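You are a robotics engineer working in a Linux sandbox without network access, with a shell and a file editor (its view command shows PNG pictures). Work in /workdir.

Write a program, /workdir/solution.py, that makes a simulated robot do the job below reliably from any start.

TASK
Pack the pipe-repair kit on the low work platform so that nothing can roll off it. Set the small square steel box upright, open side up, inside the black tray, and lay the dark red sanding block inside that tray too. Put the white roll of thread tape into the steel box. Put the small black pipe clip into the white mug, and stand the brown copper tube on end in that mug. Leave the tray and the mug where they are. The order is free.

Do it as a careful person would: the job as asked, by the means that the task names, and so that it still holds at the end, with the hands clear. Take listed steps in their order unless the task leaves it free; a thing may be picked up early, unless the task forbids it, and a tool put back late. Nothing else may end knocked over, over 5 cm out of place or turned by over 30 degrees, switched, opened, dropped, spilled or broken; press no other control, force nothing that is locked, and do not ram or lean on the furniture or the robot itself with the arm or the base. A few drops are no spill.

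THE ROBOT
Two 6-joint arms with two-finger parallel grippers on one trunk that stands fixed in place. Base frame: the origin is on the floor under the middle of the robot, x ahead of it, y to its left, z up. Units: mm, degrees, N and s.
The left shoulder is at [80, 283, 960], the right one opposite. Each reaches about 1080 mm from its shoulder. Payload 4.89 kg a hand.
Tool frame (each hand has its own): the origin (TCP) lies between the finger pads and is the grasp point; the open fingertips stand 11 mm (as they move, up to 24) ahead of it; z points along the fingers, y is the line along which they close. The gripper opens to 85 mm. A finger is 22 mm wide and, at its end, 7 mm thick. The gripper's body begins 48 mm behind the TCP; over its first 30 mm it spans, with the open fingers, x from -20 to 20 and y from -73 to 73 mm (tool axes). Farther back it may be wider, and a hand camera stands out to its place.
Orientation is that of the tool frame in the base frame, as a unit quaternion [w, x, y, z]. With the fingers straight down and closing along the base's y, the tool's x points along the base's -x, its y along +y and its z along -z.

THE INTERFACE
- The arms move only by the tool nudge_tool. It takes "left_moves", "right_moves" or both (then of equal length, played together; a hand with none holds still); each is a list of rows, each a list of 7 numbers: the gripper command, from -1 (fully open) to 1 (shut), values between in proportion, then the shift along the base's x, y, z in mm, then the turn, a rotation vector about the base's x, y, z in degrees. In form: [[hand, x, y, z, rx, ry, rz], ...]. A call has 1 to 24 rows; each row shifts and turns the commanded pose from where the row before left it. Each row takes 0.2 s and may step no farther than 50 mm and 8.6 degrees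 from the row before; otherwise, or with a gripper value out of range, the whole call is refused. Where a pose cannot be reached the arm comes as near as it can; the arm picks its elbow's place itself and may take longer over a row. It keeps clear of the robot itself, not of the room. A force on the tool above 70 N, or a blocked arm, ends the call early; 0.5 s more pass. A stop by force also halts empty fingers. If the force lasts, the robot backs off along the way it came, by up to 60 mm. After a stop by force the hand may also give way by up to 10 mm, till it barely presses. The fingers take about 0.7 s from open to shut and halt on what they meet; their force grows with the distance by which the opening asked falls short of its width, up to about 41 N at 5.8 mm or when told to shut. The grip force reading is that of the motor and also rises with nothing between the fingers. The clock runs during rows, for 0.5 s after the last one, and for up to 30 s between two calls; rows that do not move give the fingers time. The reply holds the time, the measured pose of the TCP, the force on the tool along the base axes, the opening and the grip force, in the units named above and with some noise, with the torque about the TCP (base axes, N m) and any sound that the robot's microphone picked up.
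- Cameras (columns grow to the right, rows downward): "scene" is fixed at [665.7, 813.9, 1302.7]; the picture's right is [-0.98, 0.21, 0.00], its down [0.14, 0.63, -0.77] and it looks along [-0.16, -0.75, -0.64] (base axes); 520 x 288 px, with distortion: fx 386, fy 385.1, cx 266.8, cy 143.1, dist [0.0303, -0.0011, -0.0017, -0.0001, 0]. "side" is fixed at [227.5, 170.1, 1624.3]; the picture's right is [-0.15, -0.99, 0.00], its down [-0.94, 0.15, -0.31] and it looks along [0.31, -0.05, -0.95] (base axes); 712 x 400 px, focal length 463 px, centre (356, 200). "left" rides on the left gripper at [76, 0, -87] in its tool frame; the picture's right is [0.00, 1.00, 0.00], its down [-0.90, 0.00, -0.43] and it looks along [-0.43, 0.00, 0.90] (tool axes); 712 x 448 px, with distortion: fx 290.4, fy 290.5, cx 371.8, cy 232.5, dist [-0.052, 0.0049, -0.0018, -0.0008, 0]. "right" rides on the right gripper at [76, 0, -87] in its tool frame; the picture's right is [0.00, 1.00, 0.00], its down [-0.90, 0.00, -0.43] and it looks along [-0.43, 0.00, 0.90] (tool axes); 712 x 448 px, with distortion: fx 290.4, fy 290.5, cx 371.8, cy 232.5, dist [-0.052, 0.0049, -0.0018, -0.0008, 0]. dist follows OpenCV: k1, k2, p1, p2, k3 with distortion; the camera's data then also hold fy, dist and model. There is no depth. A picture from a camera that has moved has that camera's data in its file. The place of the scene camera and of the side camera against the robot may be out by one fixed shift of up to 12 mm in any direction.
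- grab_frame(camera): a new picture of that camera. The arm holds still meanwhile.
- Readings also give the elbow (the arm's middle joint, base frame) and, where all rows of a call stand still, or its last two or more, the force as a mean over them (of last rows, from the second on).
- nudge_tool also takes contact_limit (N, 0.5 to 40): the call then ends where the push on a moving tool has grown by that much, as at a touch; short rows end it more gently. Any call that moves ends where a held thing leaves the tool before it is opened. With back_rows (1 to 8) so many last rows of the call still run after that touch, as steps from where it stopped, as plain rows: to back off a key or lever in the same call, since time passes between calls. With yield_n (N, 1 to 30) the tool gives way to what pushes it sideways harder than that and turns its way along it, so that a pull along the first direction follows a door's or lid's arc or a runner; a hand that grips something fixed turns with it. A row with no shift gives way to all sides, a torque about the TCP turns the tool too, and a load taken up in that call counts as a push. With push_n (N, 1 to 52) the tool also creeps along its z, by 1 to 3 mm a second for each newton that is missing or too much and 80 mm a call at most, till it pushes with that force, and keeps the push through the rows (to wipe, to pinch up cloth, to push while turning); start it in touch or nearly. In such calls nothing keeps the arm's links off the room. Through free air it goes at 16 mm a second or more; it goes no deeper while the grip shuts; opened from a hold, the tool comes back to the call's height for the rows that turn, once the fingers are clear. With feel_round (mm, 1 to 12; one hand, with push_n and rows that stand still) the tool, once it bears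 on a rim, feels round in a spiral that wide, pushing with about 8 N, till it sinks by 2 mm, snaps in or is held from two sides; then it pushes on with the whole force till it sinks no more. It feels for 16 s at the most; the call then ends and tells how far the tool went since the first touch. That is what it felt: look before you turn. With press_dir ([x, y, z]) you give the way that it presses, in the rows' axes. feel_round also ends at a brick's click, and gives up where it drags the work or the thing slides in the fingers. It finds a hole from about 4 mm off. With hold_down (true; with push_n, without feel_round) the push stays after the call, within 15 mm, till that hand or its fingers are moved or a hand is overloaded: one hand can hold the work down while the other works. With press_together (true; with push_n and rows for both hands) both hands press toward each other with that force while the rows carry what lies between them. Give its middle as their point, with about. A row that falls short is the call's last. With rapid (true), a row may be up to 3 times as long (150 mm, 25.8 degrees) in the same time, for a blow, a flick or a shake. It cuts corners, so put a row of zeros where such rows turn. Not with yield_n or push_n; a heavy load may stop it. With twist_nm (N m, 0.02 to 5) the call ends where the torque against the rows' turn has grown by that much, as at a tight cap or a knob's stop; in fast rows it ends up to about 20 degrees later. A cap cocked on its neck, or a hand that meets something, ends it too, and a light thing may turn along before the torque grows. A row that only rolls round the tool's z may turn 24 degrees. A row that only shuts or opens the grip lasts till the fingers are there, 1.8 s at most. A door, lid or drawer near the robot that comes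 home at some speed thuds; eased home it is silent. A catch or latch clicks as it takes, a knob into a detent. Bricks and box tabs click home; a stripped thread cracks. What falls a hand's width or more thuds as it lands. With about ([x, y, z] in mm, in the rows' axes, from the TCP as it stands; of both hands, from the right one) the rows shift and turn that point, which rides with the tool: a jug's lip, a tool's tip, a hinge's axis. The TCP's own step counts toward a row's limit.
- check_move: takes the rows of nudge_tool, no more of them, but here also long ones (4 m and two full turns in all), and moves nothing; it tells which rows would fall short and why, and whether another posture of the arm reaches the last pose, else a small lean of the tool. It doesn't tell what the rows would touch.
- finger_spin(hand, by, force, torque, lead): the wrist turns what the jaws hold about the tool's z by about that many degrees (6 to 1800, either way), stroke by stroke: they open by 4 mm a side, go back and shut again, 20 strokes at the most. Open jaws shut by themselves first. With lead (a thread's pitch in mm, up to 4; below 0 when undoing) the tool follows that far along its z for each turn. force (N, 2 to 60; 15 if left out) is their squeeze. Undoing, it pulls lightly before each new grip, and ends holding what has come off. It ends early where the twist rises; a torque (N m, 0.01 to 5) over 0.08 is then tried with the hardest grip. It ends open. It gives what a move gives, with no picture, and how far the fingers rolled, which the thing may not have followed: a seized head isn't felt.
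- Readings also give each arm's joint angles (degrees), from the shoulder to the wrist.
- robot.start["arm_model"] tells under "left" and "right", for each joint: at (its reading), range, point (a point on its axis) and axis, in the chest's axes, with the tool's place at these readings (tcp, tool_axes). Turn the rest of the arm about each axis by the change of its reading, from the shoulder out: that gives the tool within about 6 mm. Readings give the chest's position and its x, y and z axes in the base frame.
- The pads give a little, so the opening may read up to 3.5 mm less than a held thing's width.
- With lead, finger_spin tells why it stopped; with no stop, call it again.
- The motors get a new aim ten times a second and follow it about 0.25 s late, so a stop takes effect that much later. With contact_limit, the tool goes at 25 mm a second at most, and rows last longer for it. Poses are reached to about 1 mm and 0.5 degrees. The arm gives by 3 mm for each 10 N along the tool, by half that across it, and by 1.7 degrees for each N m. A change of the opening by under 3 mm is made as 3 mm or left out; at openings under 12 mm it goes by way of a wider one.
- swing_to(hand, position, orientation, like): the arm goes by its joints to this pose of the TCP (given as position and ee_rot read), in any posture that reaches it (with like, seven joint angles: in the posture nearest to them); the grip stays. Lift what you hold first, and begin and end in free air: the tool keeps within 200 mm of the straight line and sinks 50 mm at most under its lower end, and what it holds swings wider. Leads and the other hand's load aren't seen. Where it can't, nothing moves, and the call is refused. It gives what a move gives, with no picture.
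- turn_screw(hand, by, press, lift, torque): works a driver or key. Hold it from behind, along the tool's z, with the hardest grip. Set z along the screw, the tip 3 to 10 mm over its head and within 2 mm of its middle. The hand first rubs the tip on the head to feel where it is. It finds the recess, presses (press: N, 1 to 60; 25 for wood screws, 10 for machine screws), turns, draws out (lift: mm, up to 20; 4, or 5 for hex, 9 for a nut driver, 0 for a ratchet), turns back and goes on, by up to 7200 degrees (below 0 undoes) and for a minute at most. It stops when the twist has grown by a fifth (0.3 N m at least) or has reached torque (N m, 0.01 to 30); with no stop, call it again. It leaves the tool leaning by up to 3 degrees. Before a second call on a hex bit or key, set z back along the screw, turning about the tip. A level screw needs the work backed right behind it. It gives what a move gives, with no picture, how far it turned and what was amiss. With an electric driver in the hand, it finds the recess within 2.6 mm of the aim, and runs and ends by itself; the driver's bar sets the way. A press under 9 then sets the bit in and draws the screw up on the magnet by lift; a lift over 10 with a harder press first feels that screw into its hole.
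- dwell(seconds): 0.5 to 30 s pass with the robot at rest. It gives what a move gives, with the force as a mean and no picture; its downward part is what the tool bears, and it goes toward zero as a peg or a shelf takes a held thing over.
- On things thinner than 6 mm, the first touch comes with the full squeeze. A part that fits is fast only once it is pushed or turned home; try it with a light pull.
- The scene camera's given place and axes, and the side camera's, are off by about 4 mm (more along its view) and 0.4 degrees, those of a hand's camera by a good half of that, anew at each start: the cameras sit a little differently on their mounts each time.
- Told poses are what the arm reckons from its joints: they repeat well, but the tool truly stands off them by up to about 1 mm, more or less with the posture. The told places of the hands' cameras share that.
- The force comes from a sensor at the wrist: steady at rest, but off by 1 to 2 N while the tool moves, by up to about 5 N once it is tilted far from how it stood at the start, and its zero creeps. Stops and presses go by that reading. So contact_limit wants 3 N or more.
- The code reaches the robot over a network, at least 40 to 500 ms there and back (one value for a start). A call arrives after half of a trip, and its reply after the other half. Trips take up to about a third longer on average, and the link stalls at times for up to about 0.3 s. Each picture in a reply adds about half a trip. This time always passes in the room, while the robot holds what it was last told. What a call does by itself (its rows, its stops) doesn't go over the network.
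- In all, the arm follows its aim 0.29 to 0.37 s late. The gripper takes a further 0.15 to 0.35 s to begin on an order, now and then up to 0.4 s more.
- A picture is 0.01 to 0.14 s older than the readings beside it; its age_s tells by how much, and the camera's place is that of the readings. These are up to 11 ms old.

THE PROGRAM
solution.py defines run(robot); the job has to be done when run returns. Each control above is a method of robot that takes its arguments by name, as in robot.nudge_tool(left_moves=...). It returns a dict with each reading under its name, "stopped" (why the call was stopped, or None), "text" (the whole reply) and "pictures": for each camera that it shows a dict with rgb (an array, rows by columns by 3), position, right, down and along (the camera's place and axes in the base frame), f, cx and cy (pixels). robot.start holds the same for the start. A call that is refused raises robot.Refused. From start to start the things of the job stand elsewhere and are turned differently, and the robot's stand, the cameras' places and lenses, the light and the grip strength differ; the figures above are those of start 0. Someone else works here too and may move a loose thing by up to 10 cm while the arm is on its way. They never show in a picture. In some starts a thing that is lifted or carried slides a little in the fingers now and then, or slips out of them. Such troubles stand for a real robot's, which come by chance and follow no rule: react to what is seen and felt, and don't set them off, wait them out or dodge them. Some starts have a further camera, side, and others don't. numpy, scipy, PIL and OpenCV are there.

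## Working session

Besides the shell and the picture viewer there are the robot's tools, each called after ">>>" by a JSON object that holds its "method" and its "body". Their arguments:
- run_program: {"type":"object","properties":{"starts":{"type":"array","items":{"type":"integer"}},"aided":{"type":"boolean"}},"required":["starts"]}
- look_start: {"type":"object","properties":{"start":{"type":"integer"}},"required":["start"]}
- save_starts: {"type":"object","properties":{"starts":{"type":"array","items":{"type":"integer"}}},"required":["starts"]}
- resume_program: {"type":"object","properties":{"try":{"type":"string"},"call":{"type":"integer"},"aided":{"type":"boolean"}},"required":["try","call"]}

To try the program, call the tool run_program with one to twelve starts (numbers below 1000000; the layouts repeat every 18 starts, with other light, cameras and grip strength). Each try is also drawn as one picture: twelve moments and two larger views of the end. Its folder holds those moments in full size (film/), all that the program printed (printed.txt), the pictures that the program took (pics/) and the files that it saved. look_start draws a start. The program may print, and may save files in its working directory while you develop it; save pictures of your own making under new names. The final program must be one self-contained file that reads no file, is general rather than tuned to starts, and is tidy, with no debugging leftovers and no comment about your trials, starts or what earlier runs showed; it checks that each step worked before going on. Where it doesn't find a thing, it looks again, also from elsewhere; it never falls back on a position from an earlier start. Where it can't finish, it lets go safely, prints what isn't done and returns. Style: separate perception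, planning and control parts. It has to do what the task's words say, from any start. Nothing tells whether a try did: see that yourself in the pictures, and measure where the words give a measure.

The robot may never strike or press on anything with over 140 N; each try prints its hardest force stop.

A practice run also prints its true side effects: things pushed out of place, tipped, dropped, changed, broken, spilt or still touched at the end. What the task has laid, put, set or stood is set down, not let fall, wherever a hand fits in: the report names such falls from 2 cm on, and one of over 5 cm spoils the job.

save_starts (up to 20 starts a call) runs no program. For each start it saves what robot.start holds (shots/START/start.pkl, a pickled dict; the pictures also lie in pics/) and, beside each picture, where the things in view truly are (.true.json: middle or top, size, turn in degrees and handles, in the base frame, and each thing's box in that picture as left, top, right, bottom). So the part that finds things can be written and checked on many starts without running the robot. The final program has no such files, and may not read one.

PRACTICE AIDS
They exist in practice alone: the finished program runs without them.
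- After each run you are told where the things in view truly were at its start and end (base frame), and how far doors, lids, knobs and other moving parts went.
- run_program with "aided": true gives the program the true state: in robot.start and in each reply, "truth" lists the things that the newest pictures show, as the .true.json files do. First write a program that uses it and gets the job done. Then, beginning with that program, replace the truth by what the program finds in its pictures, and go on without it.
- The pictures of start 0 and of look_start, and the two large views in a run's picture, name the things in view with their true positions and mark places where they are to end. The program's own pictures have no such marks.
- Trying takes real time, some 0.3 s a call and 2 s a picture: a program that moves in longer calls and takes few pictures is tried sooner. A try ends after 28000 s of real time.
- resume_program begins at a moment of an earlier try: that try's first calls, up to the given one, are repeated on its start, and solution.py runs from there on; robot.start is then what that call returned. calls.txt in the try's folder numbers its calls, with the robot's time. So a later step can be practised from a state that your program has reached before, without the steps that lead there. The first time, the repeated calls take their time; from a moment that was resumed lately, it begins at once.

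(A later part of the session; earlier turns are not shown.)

```bash
cd /workdir && cat src/a_base.py src/d_plan.py
```

```text
"""Pack the pipe-repair kit: box and block into the tray, tape into the box, clip and tube into the mug.

The parts of this file are geometry, perception, planning, control and the job itself.
Lengths are in mm and angles in degrees. Poses are 4 x 4 matrices in the base frame, and the
pose of a thing is that of the middle of its body.
"""
import itertools
from collections import Counter, namedtuple

import cv2
import numpy as np
from scipy import ndimage
from scipy.spatial.transform import Rotation

# ======================================================================================
# The kit and the gripper
# ======================================================================================

SIZE = {
    "tray": np.array([200.0, 150.0, 35.0]),
    "mug": np.array([86.0, 86.0, 105.0]),
    "box": np.array([72.0, 72.0, 25.0]),
    "block": np.array([100.0, 65.0, 25.0]),
    "tape": np.array([52.0, 52.0, 16.0]),
    "clip": np.array([28.0, 26.0, 12.0]),
    "tube": np.array([240.0, 27.5, 27.5]),
}
PLATFORM = (725.0, 305.0)
FLOOR = {"tray": 4.0, "box": 3.0, "mug": 6.0, "block": 25.0}     # how high above its foot a thing bears another
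WALL = 3.0                                      # of tray and box
TAPE_HOLE = 25.0
MUG_BORE = (29.3, 39.5)                         # inner radius at the floor and at the rim
MUG_HANDLE_REACH = 83.0

DESTINATION = {"box": "tray", "block": "tray", "tape": "box", "clip": "mug", "tube": "mug"}
COMES_AFTER = {"tape": ["box"], "tube": ["clip"]}

CAMERA = np.array([76.0, 0.0, -87.0])           # a hand camera's place in the tool frame
FULL_GAP = 85.0
PAD_WIDTH, PAD_THICKNESS = 22.0, 8.0


def tip_reach(gap):
    """How far the fingertips stand ahead of the TCP: they swing on links as the jaws shut."""
    def link(opening):
        return np.sqrt(57.5 ** 2 - (opening / 2 - 5.7) ** 2)
    return 11.0 + link(gap) - link(FULL_GAP)


Load = namedtuple("Load", "name in_tool")       # a held thing and its pose in the tool frame


class Trouble(Exception):
    """A step did not go as planned; the scene has to be looked at afresh."""


# ======================================================================================
# Geometry
# ======================================================================================

UP = np.array([0.0, 0.0, 1.0])
FINGERS_DOWN = np.diag([-1.0, 1.0, -1.0, 1.0])


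def unit(v):
    return v / np.maximum(np.linalg.norm(v, axis=-1, keepdims=True), 1e-9)


def wrap(angle, period=360.0):
    return (angle + period / 2) % period - period / 2


def shift(x=0.0, y=0.0, z=0.0):
    pose = np.eye(4)
    pose[:3, 3] = x, y, z
    return pose


def turn(x=0.0, y=0.0, z=0.0):
    """The pose turned by this rotation vector."""
    pose = np.eye(4)
    pose[:3, :3] = Rotation.from_rotvec([x, y, z], degrees=True).as_matrix()
    return pose


def motions(vectors):
    """Poses from rows of shift and rotation vector."""
    poses = np.tile(np.eye(4), (len(vectors), 1, 1))
    poses[:, :3, :3] = Rotation.from_rotvec(vectors[:, 3:], degrees=True).as_matrix()
    poses[:, :3, 3] = vectors[:, :3]
    return poses


def inverse(pose):
    return np.linalg.inv(pose)


def apply(poses, points):
    """Points (n, 3) carried by one pose or by a stack of poses."""
    return points @ np.swapaxes(poses[..., :3, :3], -1, -2) + poses[..., None, :3, 3]


def rotation_between(a, b):
    return Rotation.from_matrix(b[:3, :3] @ a[:3, :3].T).as_rotvec(degrees=True)


def distance(a, b):
    return float(np.linalg.norm(a[:3, 3] - b[:3, 3]))


def heading(vector):
    return float(np.degrees(np.arctan2(vector[1], vector[0])))


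def angle_between(a, b):
    return float(np.degrees(np.arccos(np.clip(unit(a) @ unit(b), -1.0, 1.0))))


def level(position, yaw):
    return shift(*position) @ turn(z=yaw)


ON_EDGE = turn(x=90)


def is_on_edge(pose):
    return abs(pose[2, 2]) < 0.5


def half_height(name, pose):
    """How far a thing reaches above and below its middle."""
    if name == "tube":
        slope = abs(pose[2, 0])
        return (slope * SIZE[name][0] + np.sqrt(max(1 - slope ** 2, 0.0)) * SIZE[name][1]) / 2
    if name in ("tape", "mug"):
        slope = abs(pose[2, 2])
        return (slope * SIZE[name][2] + np.sqrt(max(1 - slope ** 2, 0.0)) * SIZE[name][0]) / 2
    return float(np.abs(pose[2, :3]) @ SIZE[name] / 2)


def top_of(name, pose):
    return pose[2, 3] + half_height(name, pose)


def floor_of(container, pose):
    return pose[2, 3] - SIZE[container][2] / 2 + FLOOR[container]


def bore_radius(height):
    """The mug's inner radius at a height above its floor."""
    return np.interp(height, (0.0, SIZE["mug"][2] - FLOOR["mug"]), MUG_BORE)


def ring(radius, count):
    angles = np.linspace(0, 2 * np.pi, count, endpoint=False)
    return radius * np.stack([np.cos(angles), np.sin(angles), 0 * angles], -1)


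def rectangle(half_x, half_y):
    return np.array([(-1, -1, 0), (1, -1, 0), (1, 1, 0), (-1, 1, 0)]) * [half_x, half_y, 0.0]


def corners_of(name):
    return np.array(list(itertools.product((-0.5, 0.5), repeat=3))) * SIZE[name]


def box_distance(points, half):
    beyond = np.abs(points) - half
    return np.linalg.norm(np.maximum(beyond, 0), axis=-1) + np.minimum(beyond.max(-1), 0)


def cylinder_distance(radial, axial, radius, half_length):
    return box_distance(np.stack([radial, axial], -1), np.array([radius, half_length]))


def surface_distance(name, pose, points):
    """Signed distance from points to a thing. Containers are hollow, and the mug may have its handle anywhere."""
    p = (points - pose[:3, 3]) @ pose[:3, :3]
    half = SIZE[name] / 2
    radial = np.hypot(p[..., 0], p[..., 1])
    if name == "tube":
        return cylinder_distance(np.hypot(p[..., 1], p[..., 2]), p[..., 0], half[1], half[0])
    if name == "tape":
        return cylinder_distance(radial, p[..., 2], half[0], half[2])
    if name == "mug":
        solid = np.minimum(cylinder_distance(radial, p[..., 2], half[0], half[2]),
                           cylinder_distance(radial, p[..., 2] + 4, MUG_HANDLE_REACH, half[2] - 8))
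        hollow = bore_radius(p[..., 2] + half[2] - FLOOR["mug"]) - radial
        return np.where(hollow > 0, np.hypot(hollow, np.maximum(p[..., 2] - half[2], 0)), solid)
    if name in ("tray", "box"):
        hollow = box_distance(p[..., :2], half[:2] - WALL)
        return np.maximum(box_distance(p, half), -hollow)
    return box_distance(p, half)


def covers(name, pose, point):
    """Whether a point lies above, below or in a thing."""
    x, y, z = apply(inverse(pose), np.array([[*point[:2], pose[2, 3]]]))[0]
    if name in ("tape", "mug"):
        return np.hypot(x, y) < SIZE[name][0] / 2
    return box_distance(np.array([x, y, z]), SIZE[name] / 2) < 0


def tube_foot(pose):
    """The middle of the end that the tube's x axis points to."""
    return pose[:3, 3] + pose[:3, 0] * SIZE["tube"][0] / 2
# ======================================================================================
# Planning: where to look from, how to take a thing and where to set it down
# ======================================================================================

Grasp = namedtuple("Grasp", "in_thing width opening cost")      # in_thing: the tool's pose in the thing's frame
Placement = namedtuple("Placement", "tool hover away cost")     # away: the hand's shift after letting go
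Plan = namedtuple("Plan", "hand name destination grasp placement cost")

LIFT = 50.0             # how far above a grasp the hand comes in and leaves
LEAST_ROOM = 2.0        # between the hand and anything that it is not to touch
LEAST_SPARE = 3.0
CLIP_LEAN = 20.0        # of the fingers in the mug: their tips are near its wall, their wide links in its middle
CLIP_ASIDE = 12.0       # from the mug's axis
RELEASE = {"box": 8.0, "block": 6.0, "tape": 8.0, "clip": 7.0, "tube": 24.0}    # how far the jaws open to let go
VIEWING = {"tray": (290.0, 110.0), "tube": (260.0, 110.0), "mug": (160.0, 44.0), "clip": (160.0, 70.0)}


def shortfall(value, wanted):
    return np.maximum(wanted - value, 0.0)


def plan_views(arm, name, target, like, things, ground, load=None):
    """Two tool poses, side by side, that show a target point from above, turned as little as may be from like."""
    height, baseline = VIEWING.get(name, (190.0, 80.0))
    middles, costs = [], []
    for yaw, lean, ahead, extra in itertools.product(range(0, 360, 15), (0, -15, -30, 15), (0.2, 0.4), (0, 45, 100)):
        depth = height + extra
        middle = level(target, yaw) @ turn(y=lean) @ FINGERS_DOWN @ shift(ahead * depth - CAMERA[0], 0, -CAMERA[2] - depth)
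        middles.append(middle)
        costs.append(0.3 * abs(lean) + 30 * ahead + 0.2 * extra + 0.08 * np.linalg.norm(rotation_between(middle, like)))
    pairs = np.array(middles)[:, None] @ np.array([shift(y=-baseline / 2), shift(y=baseline / 2)])
    poses = pairs.reshape(-1, 4, 4)
    good = ((arm.solve(poses).spare > LEAST_SPARE) & (lowest_point(arm, poses, FULL_GAP, load) > ground + 15)
            & (clearance(arm, poses, FULL_GAP, things, load) > 20)).reshape(-1, 2).all(1)
    if not good.any():
        return None
    return sorted(pairs[good][np.argmin(np.array(costs)[good])], key=lambda pose: distance(pose, like))


def grasp_shapes(name):
    """Ways to hold a thing: the tool's pose in its frame, the width between the pads, and a cost."""
    half = SIZE[name] / 2

    def tool(yaw, along, above_bottom, lean, width, flip=0):
        height = above_bottom - half[2] + PAD_WIDTH / 2 * abs(np.sin(np.radians(lean)))
        return (turn(z=yaw) @ shift(along, 0, height) @ turn(y=lean) @ FINGERS_DOWN
                @ turn(z=flip) @ shift(z=-tip_reach(width)))

    if name == "tube":      # the fingers slant towards the end that is to be the foot
        for yaw, along, slant, flip in itertools.product((0, 180), (10, 30, 50), (0, 12, 25, 35, 45), (0, 180)):
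            camera_at_foot = bool(flip)
            if camera_at_foot or slant <= 25:     # else the camera would look along the tube
                cost = 0.2 * along + (0.4 * (45 - slant) if camera_at_foot else 30.0)
                yield tool(yaw, -along, 4.0, -slant, SIZE[name][1], flip), SIZE[name][1], cost
        return
    yaws = {"block": (0, 180), "tape": range(0, 360, 15)}.get(name, (0, 90, 180, 270))
    alongs = {"block": (0, -14, 14, -28, 28), "box": (0, -14, 14)}.get(name, (0,))
    for yaw, along, lean in itertools.product(yaws, alongs, (0, -10, 10, -20, 20, -30, 30)):
        width = SIZE[name][0 if yaw % 180 else 1]
        slant = PAD_WIDTH / 2 * abs(np.sin(np.radians(lean)))
        above_bottom = {"tape": max(7.5 - slant, 3.0), "clip": 3.5}.get(name, 6.0)
        cost = 0.3 * abs(along) + 0.35 * abs(lean)
        if name == "clip":      # it is to hang level from leaning fingers, with its open side to the mug's middle
            cost = 0.6 * abs(abs(lean) - CLIP_LEAN) + (0.0 if lean * np.sin(np.radians(yaw)) > 1 else 15.0)
        yield tool(yaw, along, above_bottom, lean, width), width, cost


def plan_grasps(arm, name, scene):
    """The grasps of a thing that are in reach and clear of the others, best first."""
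    pose, others = scene.things[name], scene.others(name)
    ground = pose[2, 3] - half_height(name, pose)
    shapes = list(grasp_shapes(name))
    grasps = []
    for width, margin in itertools.product({shape[1] for shape in shapes}, (7.0, 3.5)):
        in_thing, _, costs = map(np.array, zip(*(shape for shape in shapes if shape[1] == width)))
        opening = min(width + 2 * margin, FULL_GAP)
        tools = pose @ in_thing
        state = arm.solve(tools)
        spare = np.minimum(state.spare, arm.solve(shift(z=LIFT) @ tools).spare)
        room = np.minimum(clearance(arm, tools, opening, others), clearance(arm, tools, width, others))
        good = ((spare > LEAST_SPARE) & (room > LEAST_ROOM) & (lowest_point(arm, tools, width) > ground + LEAST_ROOM)
                & (clearance(arm, tools, opening, {name: pose}) > LEAST_ROOM))
        costs = costs + (7.0 - margin) * 1.5 + 1.5 * shortfall(room, 10) + 0.2 * shortfall(spare, 25) + 0.02 * np.abs(state.roll)
        for failed in scene.failed_grasps:
            alike = (np.linalg.norm((tools - failed)[:, :3, 3], axis=1) < 20) & (np.abs(tools[:, :3, 1] @ failed[:3, 1]) > 0.9)
            costs += 8.0 * alike
        grasps += [Grasp(held, width, opening, cost) for held, cost in zip(in_thing[good], costs[good])]
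    return sorted(grasps, key=lambda grasp: grasp.cost)


def load_of(name, grasp):
    """The thing as it will sit in the hand. A tube's x axis is made to point to its foot, away from the fingers."""
    in_tool = inverse(grasp.in_thing)
    if name == "tube" and in_tool[:3, 3] @ in_tool[:3, 0] < 0:
        in_tool = in_tool @ turn(z=180)
    return Load(name, in_tool)


def free_poses(name, poses, things, room):
    """Which of these poses of a thing keep that much room to all other things."""
    spheres = load_spheres(Load(name, np.eye(4)))
    least = np.full(len(poses), 999.0)
    for other, pose in things.items():
        if other != name:
            least = np.minimum(least, (surface_distance(other, pose, apply(poses, spheres[:, :3])) - spheres[:, 3]).min(1))
    return least > room


def tray_places(load, things):
    """The box goes to one end of the tray, by choice that near the tape; the block lies across the other end."""
    name, tray = load.name, things["tray"]
    z = FLOOR["tray"] + (SIZE[name][2] - SIZE["tray"][2]) / 2
    alongs, yaws = ((50,), (0, 90, 180, 270)) if name == "box" else ((34, 39, 44, 50), (90, 270))
    options = list(itertools.product((-1, 1), alongs, (0, -10, 10), yaws))
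    poses = np.array([tray @ level((end * along, across, z), yaw) for end, along, across, yaw in options])
    nearness = np.linalg.norm(poses[:, :3, 3] - things.get("tape", tray)[:3, 3], axis=1)
    nearness = (nearness - nearness.mean()) * (0.06 if name == "box" else -0.06)
    costs = nearness - nearness.min() + [0.1 * abs(across) for _, _, across, _ in options]
    free = free_poses(name, poses, things, 5.0)
    return poses[free] @ inverse(load.in_tool), costs[free]


def box_places(load, things, gap):
    """The tape goes down the middle of the box, between its lugs, till the fingertips are just above the rim."""
    box = things["box"]
    z = floor_of("box", box) + SIZE["tape"][2] / 2
    tools = np.array([level((*box[:2, 3], z), yaw) for yaw in range(0, 360, 15)]) @ inverse(load.in_tool)
    tips = apply(tools[0], hand_spheres(gap)[:, :3])[:, 2].min()
    return shift(z=shortfall(tips, top_of("box", box) + 1.5)) @ tools, np.zeros(len(tools))


def clip_places(load, things):
    """The clip goes as deep into the mug as the fingers do, and to one side, to leave the tube room to stand."""
    rim = np.r_[things["mug"][:2, 3], top_of("mug", things["mug"])]
    tools, costs = [], []
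    for yaw, lean, depth in itertools.product(range(0, 360, 20), (-CLIP_LEAN, CLIP_LEAN), range(14, 50, 3)):
        tool = level(rim, yaw) @ shift(-np.sign(lean) * CLIP_ASIDE, 0, -depth) @ turn(y=lean) @ FINGERS_DOWN
        tools.append(tool @ shift(*-load.in_tool[:3, 3]))
        costs.append(1.5 * (50 - depth) + 0.5 * angle_between((tool @ load.in_tool)[:3, 2], UP))
    return np.array(tools), np.array(costs)


def tube_places(load, things):
    """The tube goes down the middle of the mug, upright."""
    middle = (*things["mug"][:2, 3], floor_of("mug", things["mug"]) + SIZE["tube"][0] / 2)
    poses = np.array([level(middle, yaw) @ turn(y=90) for yaw in range(0, 360, 10)])
    return poses @ inverse(load.in_tool), np.zeros(len(poses))


def plan_room_in_mug(mug, clip):
    """The shift of the clip that leaves the tube most room on the mug's floor, and the side on which that room is."""
    outline_points = frame_points(*SIZE["clip"][:2] / 2, 14)
    outline_points = outline_points[(outline_points[:, 1] < SIZE["clip"][1] / 2) | (np.abs(outline_points[:, 0]) > 9)]
    edges = np.concatenate([apply(clip, outline_points + z * UP) for z in SIZE["clip"][2] * np.array([-0.5, 0.5])])
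    shifts = np.array(list(itertools.product(range(-16, 17), range(-16, 17), [0])), float)
    edges = (edges - mug[:3, 3] + shifts[:, None])[..., :2]
    reach = np.linalg.norm(edges, axis=-1).max(1)
    sides = ring(1.0, 48)
    spots = sides[:, None, :2] * (MUG_BORE[0] - SIZE["tube"][1] / 2)
    room = np.array([np.linalg.norm(spot - edges, axis=-1).min(1) for spot in spots]) - SIZE["tube"][1] / 2
    merit = np.minimum(room, 3.0) + 0.05 * room - 0.15 * np.linalg.norm(shifts, axis=1) - 2.0 * shortfall(MUG_BORE[0], reach)
    side, best = np.unravel_index(merit.argmax(), merit.shape)
    return shifts[best], sides[side]


def platform_places(load, things, platform):
    """Free places on the platform, by choice near its middle."""
    name = load.name
    points = platform.grid(30.0, -45.0, SIZE[name][2] / 2).reshape(-1, 3)
    poses = np.array([level(point, yaw) for point in points for yaw in range(0, 360, 30)])
    ends = apply(poses, np.array([[-0.3, 0, 0], [0.3, 0, 0]]) * SIZE[name])
    good = platform.inset(ends.reshape(-1, 3)).reshape(-1, 2).min(1) > 30
    poses = poses[good & free_poses(name, poses, things, 16.0)]
    costs = 0.05 * np.linalg.norm(poses[:, :3, 3] - platform.pose[:3, 3], axis=1) + 8 * ~free_poses(name, poses, things, 28.0)
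    return poses @ inverse(load.in_tool), costs


def plan_placements(arm, load, width, destination, scene, start):
    """The ways to set the held thing down at a destination, best first; start is where the tool comes from."""
    name, things = load.name, scene.others(load.name)
    if destination == "platform":
        tools, costs = platform_places(load, things, scene.platform)
    elif destination == "tray":
        tools, costs = tray_places(load, things)
    elif destination == "box":
        tools, costs = box_places(load, things, width)
        del things["box"]
    else:
        tools, costs = (clip_places if name == "clip" else tube_places)(load, things)
    if not len(tools):
        return []
    entry = away = np.tile(UP * LIFT, (len(tools), 1))
    if destination == "mug" and name == "clip":
        entry = away = -70.0 * tools[:, :3, 2]
    elif destination == "mug":
        entry, away = np.tile(UP * (SIZE["mug"][2] + 22.0), (len(tools), 1)), -110.0 * tools[:, :3, 2]
    hovers, exits = tools.copy(), tools.copy()
    hovers[:, :3, 3] += entry
    exits[:, :3, 3] += away
    state = arm.solve(tools)
    spare = np.min([state.spare, arm.solve(hovers).spare, arm.solve(exits).spare], axis=0)
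    near = spare > LEAST_SPARE
    if not near.any():
        return []
    tools, hovers, away, costs, spare, roll = (v[near] for v in (tools, hovers, away, costs, spare, state.roll))
    room = np.minimum(clearance(arm, tools, width + RELEASE[name], things), clearance(arm, tools, width, things))
    good = (room > LEAST_ROOM) & (lowest_point(arm, tools, width) > scene.platform.z + LEAST_ROOM)
    travel = np.linalg.norm(hovers[:, :3, 3] - start[:3, 3], axis=1)
    swing = np.degrees(np.arccos(np.clip(hovers[:, :3, 2] @ start[:3, 2], -1, 1)))
    costs = (costs + (0.0 if name == "clip" else 1.0) * shortfall(room, 10) + 0.2 * shortfall(spare, 25) + 0.01 * travel
             + 0.03 * swing + 0.03 * np.abs(roll - arm.solve(start[None]).roll[0]))
    return sorted(map(Placement, tools[good], hovers[good], away[good], costs[good]), key=lambda placement: placement.cost)


def plan_transfers(hands, name, destination, scene):
    """Ways, each of hand, grasp and placement, to bring a thing to a destination, best first."""
    def ways(hand):
        for grasp in plan_grasps(hand.arm, name, scene):
            start = scene.things[name] @ grasp.in_thing
            placements = plan_placements(hand.arm, load_of(name, grasp), grasp.width, destination, scene, start)
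            if placements:
                yield Plan(hand, name, destination, grasp, placements[0], grasp.cost + placements[0].cost)

    return sorted((plan for hand in hands for plan in itertools.islice(ways(hand), 8)), key=lambda plan: plan.cost)


def is_packed(name, things):
    """Whether a thing is where the task wants it."""
    container = DESTINATION[name]
    if name not in things or container not in things:
        return False
    pose, holder = things[name], things[container]
    local = inverse(holder) @ pose
    if name == "tube":
        foot = tube_foot(local)
        return pose[2, 0] < -0.8 and np.hypot(*foot[:2]) < MUG_BORE[0] and foot[2] < 0
    if name == "clip":
        return np.hypot(*local[:2, 3]) < MUG_BORE[0] and local[2, 3] < SIZE["mug"][2] / 2
    corners = apply(local, np.concatenate(footprint(name)))
    inside = box_distance(corners[:, :2], SIZE[container][:2] / 2).max() < 0
    return inside and top_of(name, pose) < floor_of(container, holder) + SIZE[name][2] + 6.5


def plan_next(hands, names, scene, setbacks):
    """The next transfer among these things: that with fewest setbacks and most room, and the tall tube last.
    If there is none, one that may make room for the others."""
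    ready = [name for name in names if not set(COMES_AFTER.get(name, [])) & set(names)]
    plans = [plan for name in ready for plan in plan_transfers(hands, name, DESTINATION[name], scene)[:1]]
    if plans or not ready:
        return min(plans, key=lambda plan: (plan.name == "tube", setbacks[plan.name], plan.grasp.cost), default=None)
    moves = [(name, "platform") for name in names]
    if {"box", "block"} & set(ready):
        moves += [(name, "tray") for name in ("box", "block") if is_packed(name, scene.things)]

    def urgency(move):
        return setbacks[move[0]], min(distance(scene.things[move[0]], scene.things[name]) for name in ready)

    return next((plan for name, destination in sorted(moves, key=urgency)
                 for plan in plan_transfers(hands, name, destination, scene)), None)
```

```bash
cd /workdir && cat src/f_job.py
```

```text
# ======================================================================================
# The job
# ======================================================================================

PARK = {"left": (600, 620, 980), "right": (560, -560, 980)}
LOOKOUTS = {"left": [(720, 300, 960), (620, 150, 960), (480, 300, 960)],
            "right": [(560, -60, 960), (800, -130, 940), (660, -280, 960)]}
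OTHER_LOOKOUTS = [(0, 0, 0), (-50, 60, -30), (30, -60, -40)]    # shifts of them all, for looking again
OVERRUN = {"box": 4.0, "block": 4.0, "tape": 0.0, "clip": 0.0, "tube": 10.0}        # how far below a place it is felt for
EARLY_TOUCH = {"box": 6.0, "block": 6.0, "tape": 2.5, "clip": 12.0, "tube": 45.0}   # a touch higher above it is an obstacle
ON_FLOOR = 5.0          # a tube that stops lower than this has not met the clip
MOST_STEPS, MOST_SETBACKS, MOST_SEARCHES, MOST_STROKES = 40, 6, 3, 4


class Packer:
    """Looks, chooses the next thing to move, moves it and checks the outcome, till the kit is packed."""

    def __init__(self, robot):
        self.hands = Rig(robot).hands
        self.scene = Scene()
        self.setbacks = Counter()
        self.searches = 0       # surveys in a row that missed something
        self.stale = True       # whether the scene has to be surveyed before going on
        self.checked = False    # whether nothing was moved since the last survey

    # ---- moving about ----

    @property
    def headroom(self):
        """The height above which no loose thing is met, wherever it may have been put."""
        return self.scene.platform.z + SIZE["tube"][2]

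    def obstacles(self, hand):
        return self.scene.others(hand.load and hand.load.name)

    def route(self, hand, goal):
        if self.scene.platform is None:
            return [goal]
        return plan_route(hand.arm, hand.pose, goal, hand.gap, self.obstacles(hand), self.headroom, hand.load)

    def can_go(self, hand, goal, *onward):
        path = self.route(hand, goal)
        return path is not None and hand.reaches([*path, *onward])

    def go(self, hand, goal):
        path = self.route(hand, goal)
        if path is None:
            raise Trouble(f"there is no way for the {hand.side} hand")
        hand.move(path)

    def park(self, hand):
        goal = shift(*PARK[hand.side]) @ FINGERS_DOWN
        if distance(hand.pose, goal) > 20:
            self.go(hand, goal)

    def travel(self, hand, goal):
        """Go somewhere, with the other hand out of the way."""
        for other in self.hands:
            if other is not hand:
                self.park(other)
        self.go(hand, goal)

    # ---- looking ----

    def look(self, hand):
        view = hand.look()
        hand.white = view.balance(self.scene.platform, hand.white)
        return view

    def look_at(self, hand, name, like):
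        """Two pictures of a thing from near by."""
        pose = self.scene.things[name]
        target = np.r_[pose[:2, 3], top_of(name, pose)]
        poses = plan_views(hand.arm, name, target, like, self.obstacles(hand), self.headroom, hand.load)
        if poses is None:
            raise Trouble(f"the {hand.side} hand cannot look at the {name}")
        views = []
        for pose in sorted(poses, key=lambda pose: distance(pose, hand.pose)):
            self.travel(hand, pose)
            views.append(self.look(hand))
        return views

    def inspect(self, hand, name, like):
        """Find a thing anew from near by, following it if it has been moved."""
        for reach in (125.0, 40.0):
            before = self.scene.things[name]
            views = self.look_at(hand, name, like)
            if not self.scene.find(name, views, self.scene.around(name, reach)):
                self.scene.distrust(name)
                raise Trouble(f"the {name} is not where it seemed to be")
            if distance(before, self.scene.things[name]) < 30:
                break
        return views

    def look_into_mug(self, first):
        """Look for the clip in the mug; one hand may not come steeply enough above it to see its floor."""
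        for hand in sorted(self.hands, key=lambda hand: hand is not first):
            if self.scene.find_clip_in_mug(self.inspect(hand, "mug", hand.pose)):
                return

    def overlook(self, hand):
        """Pictures of the whole workplace from one hand."""
        views = []
        for position in np.add(LOOKOUTS[hand.side], OTHER_LOOKOUTS[self.searches % len(OTHER_LOOKOUTS)]):
            self.travel(hand, shift(*position) @ FINGERS_DOWN)
            if hand.command > -1:
                hand.set_gap(FULL_GAP)
            views.append(hand.look())
        if hand.white is None:
            hand.mount = calibrate_mount(views)
            for view in views:
                view.eye += view.tool[:3, :3] @ hand.mount
        return views

    def survey(self):
        """Find everything anew. Only a clip that was seen in the mug is taken to be there still."""
        scene = self.scene
        view_sets = [self.overlook(hand) for hand in self.hands]
        scene.platform = scene.platform or find_platform(view_sets)
        if scene.platform is None:
            self.searches += 1
            raise Trouble("the platform is not in sight")
        for hand, views in zip(self.hands, view_sets):
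            for view in views:
                hand.white = view.balance(scene.platform, hand.white)
        views = sum(view_sets, [])
        tube_was_packed = is_packed("tube", scene.things)
        scene.things = {}
        for name in SEARCH_ORDER:
            if name == "tube" and tube_was_packed and "mug" in scene.things:
                scene.find_tube_in_mug(views)
            if name not in scene.things:
                scene.find(name, views, scene.platform)
        if "mug" in scene.things and "tube" not in scene.things:
            scene.find_tube_in_mug(views)
        if "mug" in scene.things and "clip" not in scene.things:
            self.look_into_mug(self.hands[0])
        missing = [name for name in SEARCH_ORDER if name not in scene.things]
        self.searches = self.searches + 1 if missing else 0
        self.stale, self.checked = 0 < self.searches < MOST_SEARCHES, True
        if missing:
            print("Not in sight:", ", ".join(missing))

    # ---- taking ----

    def approach(self, hand, name, destination, grasp):
        """Come to stand above a thing, making sure at the last moment that it is still there; gives the grasp."""
        scene = self.scene
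        for _ in range(4):
            self.inspect(hand, name, scene.things[name] @ grasp.in_thing)
            for grasp in (plan.grasp for plan in plan_transfers([hand], name, destination, scene)):
                tool = scene.things[name] @ grasp.in_thing
                if self.can_go(hand, shift(z=LIFT) @ tool, tool):
                    break
            else:
                raise Trouble(f"the {hand.side} hand cannot take the {name} where it is now")
            self.travel(hand, shift(z=LIFT) @ tool)
            if scene.track(name, [self.look(hand)]):
                return grasp
        scene.distrust(name)
        raise Trouble(f"the {name} cannot be made out")

    def pick(self, hand, name, grasp):
        tool = self.scene.things[name] @ grasp.in_thing
        above = shift(z=LIFT) @ tool
        hand.set_gap(grasp.opening)
        hand.move([above])
        if hand.feel_to(tool) < 2.5:
            hand.set_gap(0.0)
        if hand.command < 1 or abs(hand.gap - grasp.width) > 4.5:
            self.scene.failed_grasps.append(tool)
            if hand.gap < 10:
                self.scene.distrust(name)
            elif hand.command == 1:
                hand.set_gap(min(hand.gap + 8, FULL_GAP))
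            hand.move([above], step=10.0)
            raise Trouble(f"the fingers did not get hold of the {name}")
        if name == "box" and is_packed("tape", self.scene.things):
            del self.scene.things["tape"]
            self.stale = True
        hand.load = load_of(name, grasp)
        hand.move([above], step=10.0)
        self.look_at_load(hand)

    def look_at_load(self, hand):
        view = self.look(hand)
        hand.load = measure_load(view)
        return view

    # ---- setting down ----

    def aim(self, hand, destination):
        """The best placement of the held thing that the arm can come to and leave."""
        for placement in plan_placements(hand.arm, hand.load, hand.gap, destination, self.scene, hand.pose)[:20]:
            onward = placement.tool, shift(*placement.away) @ placement.tool
            is_near = hand.is_at(placement.hover, LIFT, 10.0)
            if hand.reaches(onward) if is_near else self.can_go(hand, placement.hover, *onward):
                return placement
        raise Trouble(f"the {hand.side} hand cannot bring the {hand.load.name} to the {destination}")

    def line_up(self, hand, destination):
        """Hold the load over its place, aiming anew whenever it has slid or the container has shifted."""
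        placement = self.aim(hand, destination)
        for attempt in range(4):
            self.travel(hand, placement.hover)
            view = self.look_at_load(hand)
            if destination != "platform" and not self.scene.track(destination, [view]) and attempt == 0:
                self.inspect(hand, destination, hand.pose)
            placement = self.aim(hand, destination)
            if hand.is_at(placement.hover, 15.0, 8.0):
                break
        else:
            raise Trouble(f"the {hand.load.name} cannot be held still over the {destination}")
        if destination != "box":
            hand.move([placement.hover], step=10.0)
            return placement
        hand.move([shift(z=15.0) @ placement.tool], step=10.0)
        self.scene.track(destination, [view, self.look_at_load(hand)], 1.0)
        placement = self.aim(hand, destination)
        hand.move([shift(z=13.0) @ placement.tool], step=10.0)
        return placement

    def lower(self, hand, destination):
        """Lower the held thing into its place, feeling for obstacles; gives the placement and the height left."""
        name = hand.load.name
        for _ in range(3):
            placement = self.line_up(hand, destination)
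            beyond, early = OVERRUN[name], EARLY_TOUCH[name]
            height = hand.feel_to(shift(z=-beyond) @ placement.tool, creep=max(early + beyond, 8.0)) - beyond
            note("short", name, height)
            if height < early:
                return placement, height
            hand.move([placement.hover], step=10.0)
        raise Trouble(f"the {name} does not go into its place")

    def put(self, hand, destination):
        placement, height = self.lower(hand, destination)
        if (hand.load.name, destination) == ("tube", "mug"):
            for tries_left in reversed(range(MOST_STROKES + 1)):
                if height < ON_FLOOR or (self.pass_clip(hand, height) if tries_left else self.stand_on_clip(hand)):
                    break
                hand.move([at_height(hand.pose, placement.hover[2, 3])], step=10.0)
                placement, height = self.lower(hand, destination)
        self.let_go(hand, placement.away)

    def pass_clip(self, hand, height):
        """With the tube's foot on the clip at this height, draw the clip aside and take the tube down along the wall
        opposite; tells whether it came to the floor."""
        mug = self.scene.things["mug"]
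        draw, side = plan_room_in_mug(mug, self.scene.things.get("clip", mug))
        on_floor, above = shift(z=-height) @ hand.pose, height + 7.0

        def moved(pose, aside, up):
            return shift(*(aside * side + up * UP)) @ pose

        if np.linalg.norm(draw) > 1:
            pressing = shift(z=-1.5) @ hand.pose
            hand.move([pressing, shift(*unit(draw) * min(np.linalg.norm(draw) + 6, 14)) @ pressing], step=2.5)
            note("dragged", draw, side)
        hand.move([at_height(hand.pose, on_floor[2, 3] + above), moved(on_floor, 11.0, above)], step=5.0)
        hand.feel_to(moved(on_floor, bore_radius(above) - SIZE["tube"][1] / 2 + 3.0, above))
        hand.feel_to(moved(hand.pose, -0.06 * above, -above - 10.0), creep=above + 10.0, force=5.0)
        left = hand.pose[2, 3] - on_floor[2, 3]
        note("sank to", left, "from", height)
        return left < ON_FLOOR or left + 7.0 < height < 20.0

    def stand_on_clip(self, hand):
        """Where the tube does not get past the clip, it stands squarely on it."""
        mug = self.scene.things["mug"]
        clip = self.scene.things.get("clip", mug)
        aside = ((clip - mug)[:3, 3] + plan_room_in_mug(mug, clip)[0] / 2) * [1, 1, 0]
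        lifted = shift(z=7.0) @ hand.pose
        hand.move([lifted, shift(*aside) @ lifted], step=5.0)
        hand.feel_to(shift(z=-45.0) @ hand.pose, creep=45.0)
        return True

    def let_go(self, hand, away):
        (name, in_tool), hand.load = hand.load, None
        self.scene.things[name] = hand.pose @ in_tool
        hand.set_gap(min(hand.gap + RELEASE[name], FULL_GAP))
        hand.move([shift(*away) @ hand.pose], step=10.0)
        hand.set_gap(FULL_GAP)

    def confirm(self, hand, name, destination):
        """See that a thing has come to rest where it should."""
        if destination != "mug":
            self.inspect(hand, name, hand.pose)
        elif name == "tube":
            self.scene.find_tube_in_mug([self.look(hand)])
            self.stale = True
        else:
            del self.scene.things[name]
            self.look_into_mug(hand)
        note("packed", name, is_packed(name, self.scene.things))
        if destination != "platform" and not is_packed(name, self.scene.things):
            raise Trouble(f"the {name} is not seen in the {destination}")

    # ---- the order of work ----

    def transfer(self, plan):
        hand, name, destination = plan.hand, plan.name, plan.destination
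        self.checked = False
        if destination != "platform":
            views = self.inspect(hand, destination, plan.placement.tool)
            if name == "tube" and is_packed("clip", self.scene.things):
                self.scene.find_clip_in_mug(views)
        self.pick(hand, name, self.approach(hand, name, destination, plan.grasp))
        self.put(hand, destination)
        self.confirm(hand, name, destination)

    def unpacked(self):
        return [name for name in DESTINATION if not is_packed(name, self.scene.things)]

    def step(self):
        """Do the next thing that is due; tells whether there was one."""
        for hand in self.hands:
            if hand.load:
                self.put(hand, "platform")
        if self.stale:
            self.survey()
            return True
        names = [name for name in self.unpacked()
                 if {name, DESTINATION[name]} <= set(self.scene.things) and self.setbacks[name] < MOST_SETBACKS]
        plan = plan_next(self.hands, names, self.scene, self.setbacks)
        if plan is None:
            self.stale = not self.checked
            return self.stale
        note("plan", plan.name, plan.destination, (plan.hand.side, round(plan.cost)))
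        self.setbacks[plan.name] += 1
        self.transfer(plan)
        return True

    def finish(self):
        """Set down what is still held, take the hands away and tell how far the job is done."""
        for hand in self.hands:
            try:
                if hand.load:
                    hand.feel_to(shift(z=self.scene.platform.z - hand.pose[2, 3]) @ hand.pose)
                    self.let_go(hand, UP * LIFT)
                self.park(hand)
            except Trouble as trouble:
                print(f"Trouble: {trouble}.")
        for name in self.unpacked():
            print(f"Not done: the {name} is not seen in the {DESTINATION[name]}.")
        if not self.unpacked():
            print("The kit is packed.")

    def work(self):
        for _ in range(MOST_STEPS):
            try:
                if not self.step():
                    break
            except Trouble as trouble:
                print(f"Trouble: {trouble}.")
                self.stale = True
        self.finish()


def run(robot):
    Packer(robot).work()
```

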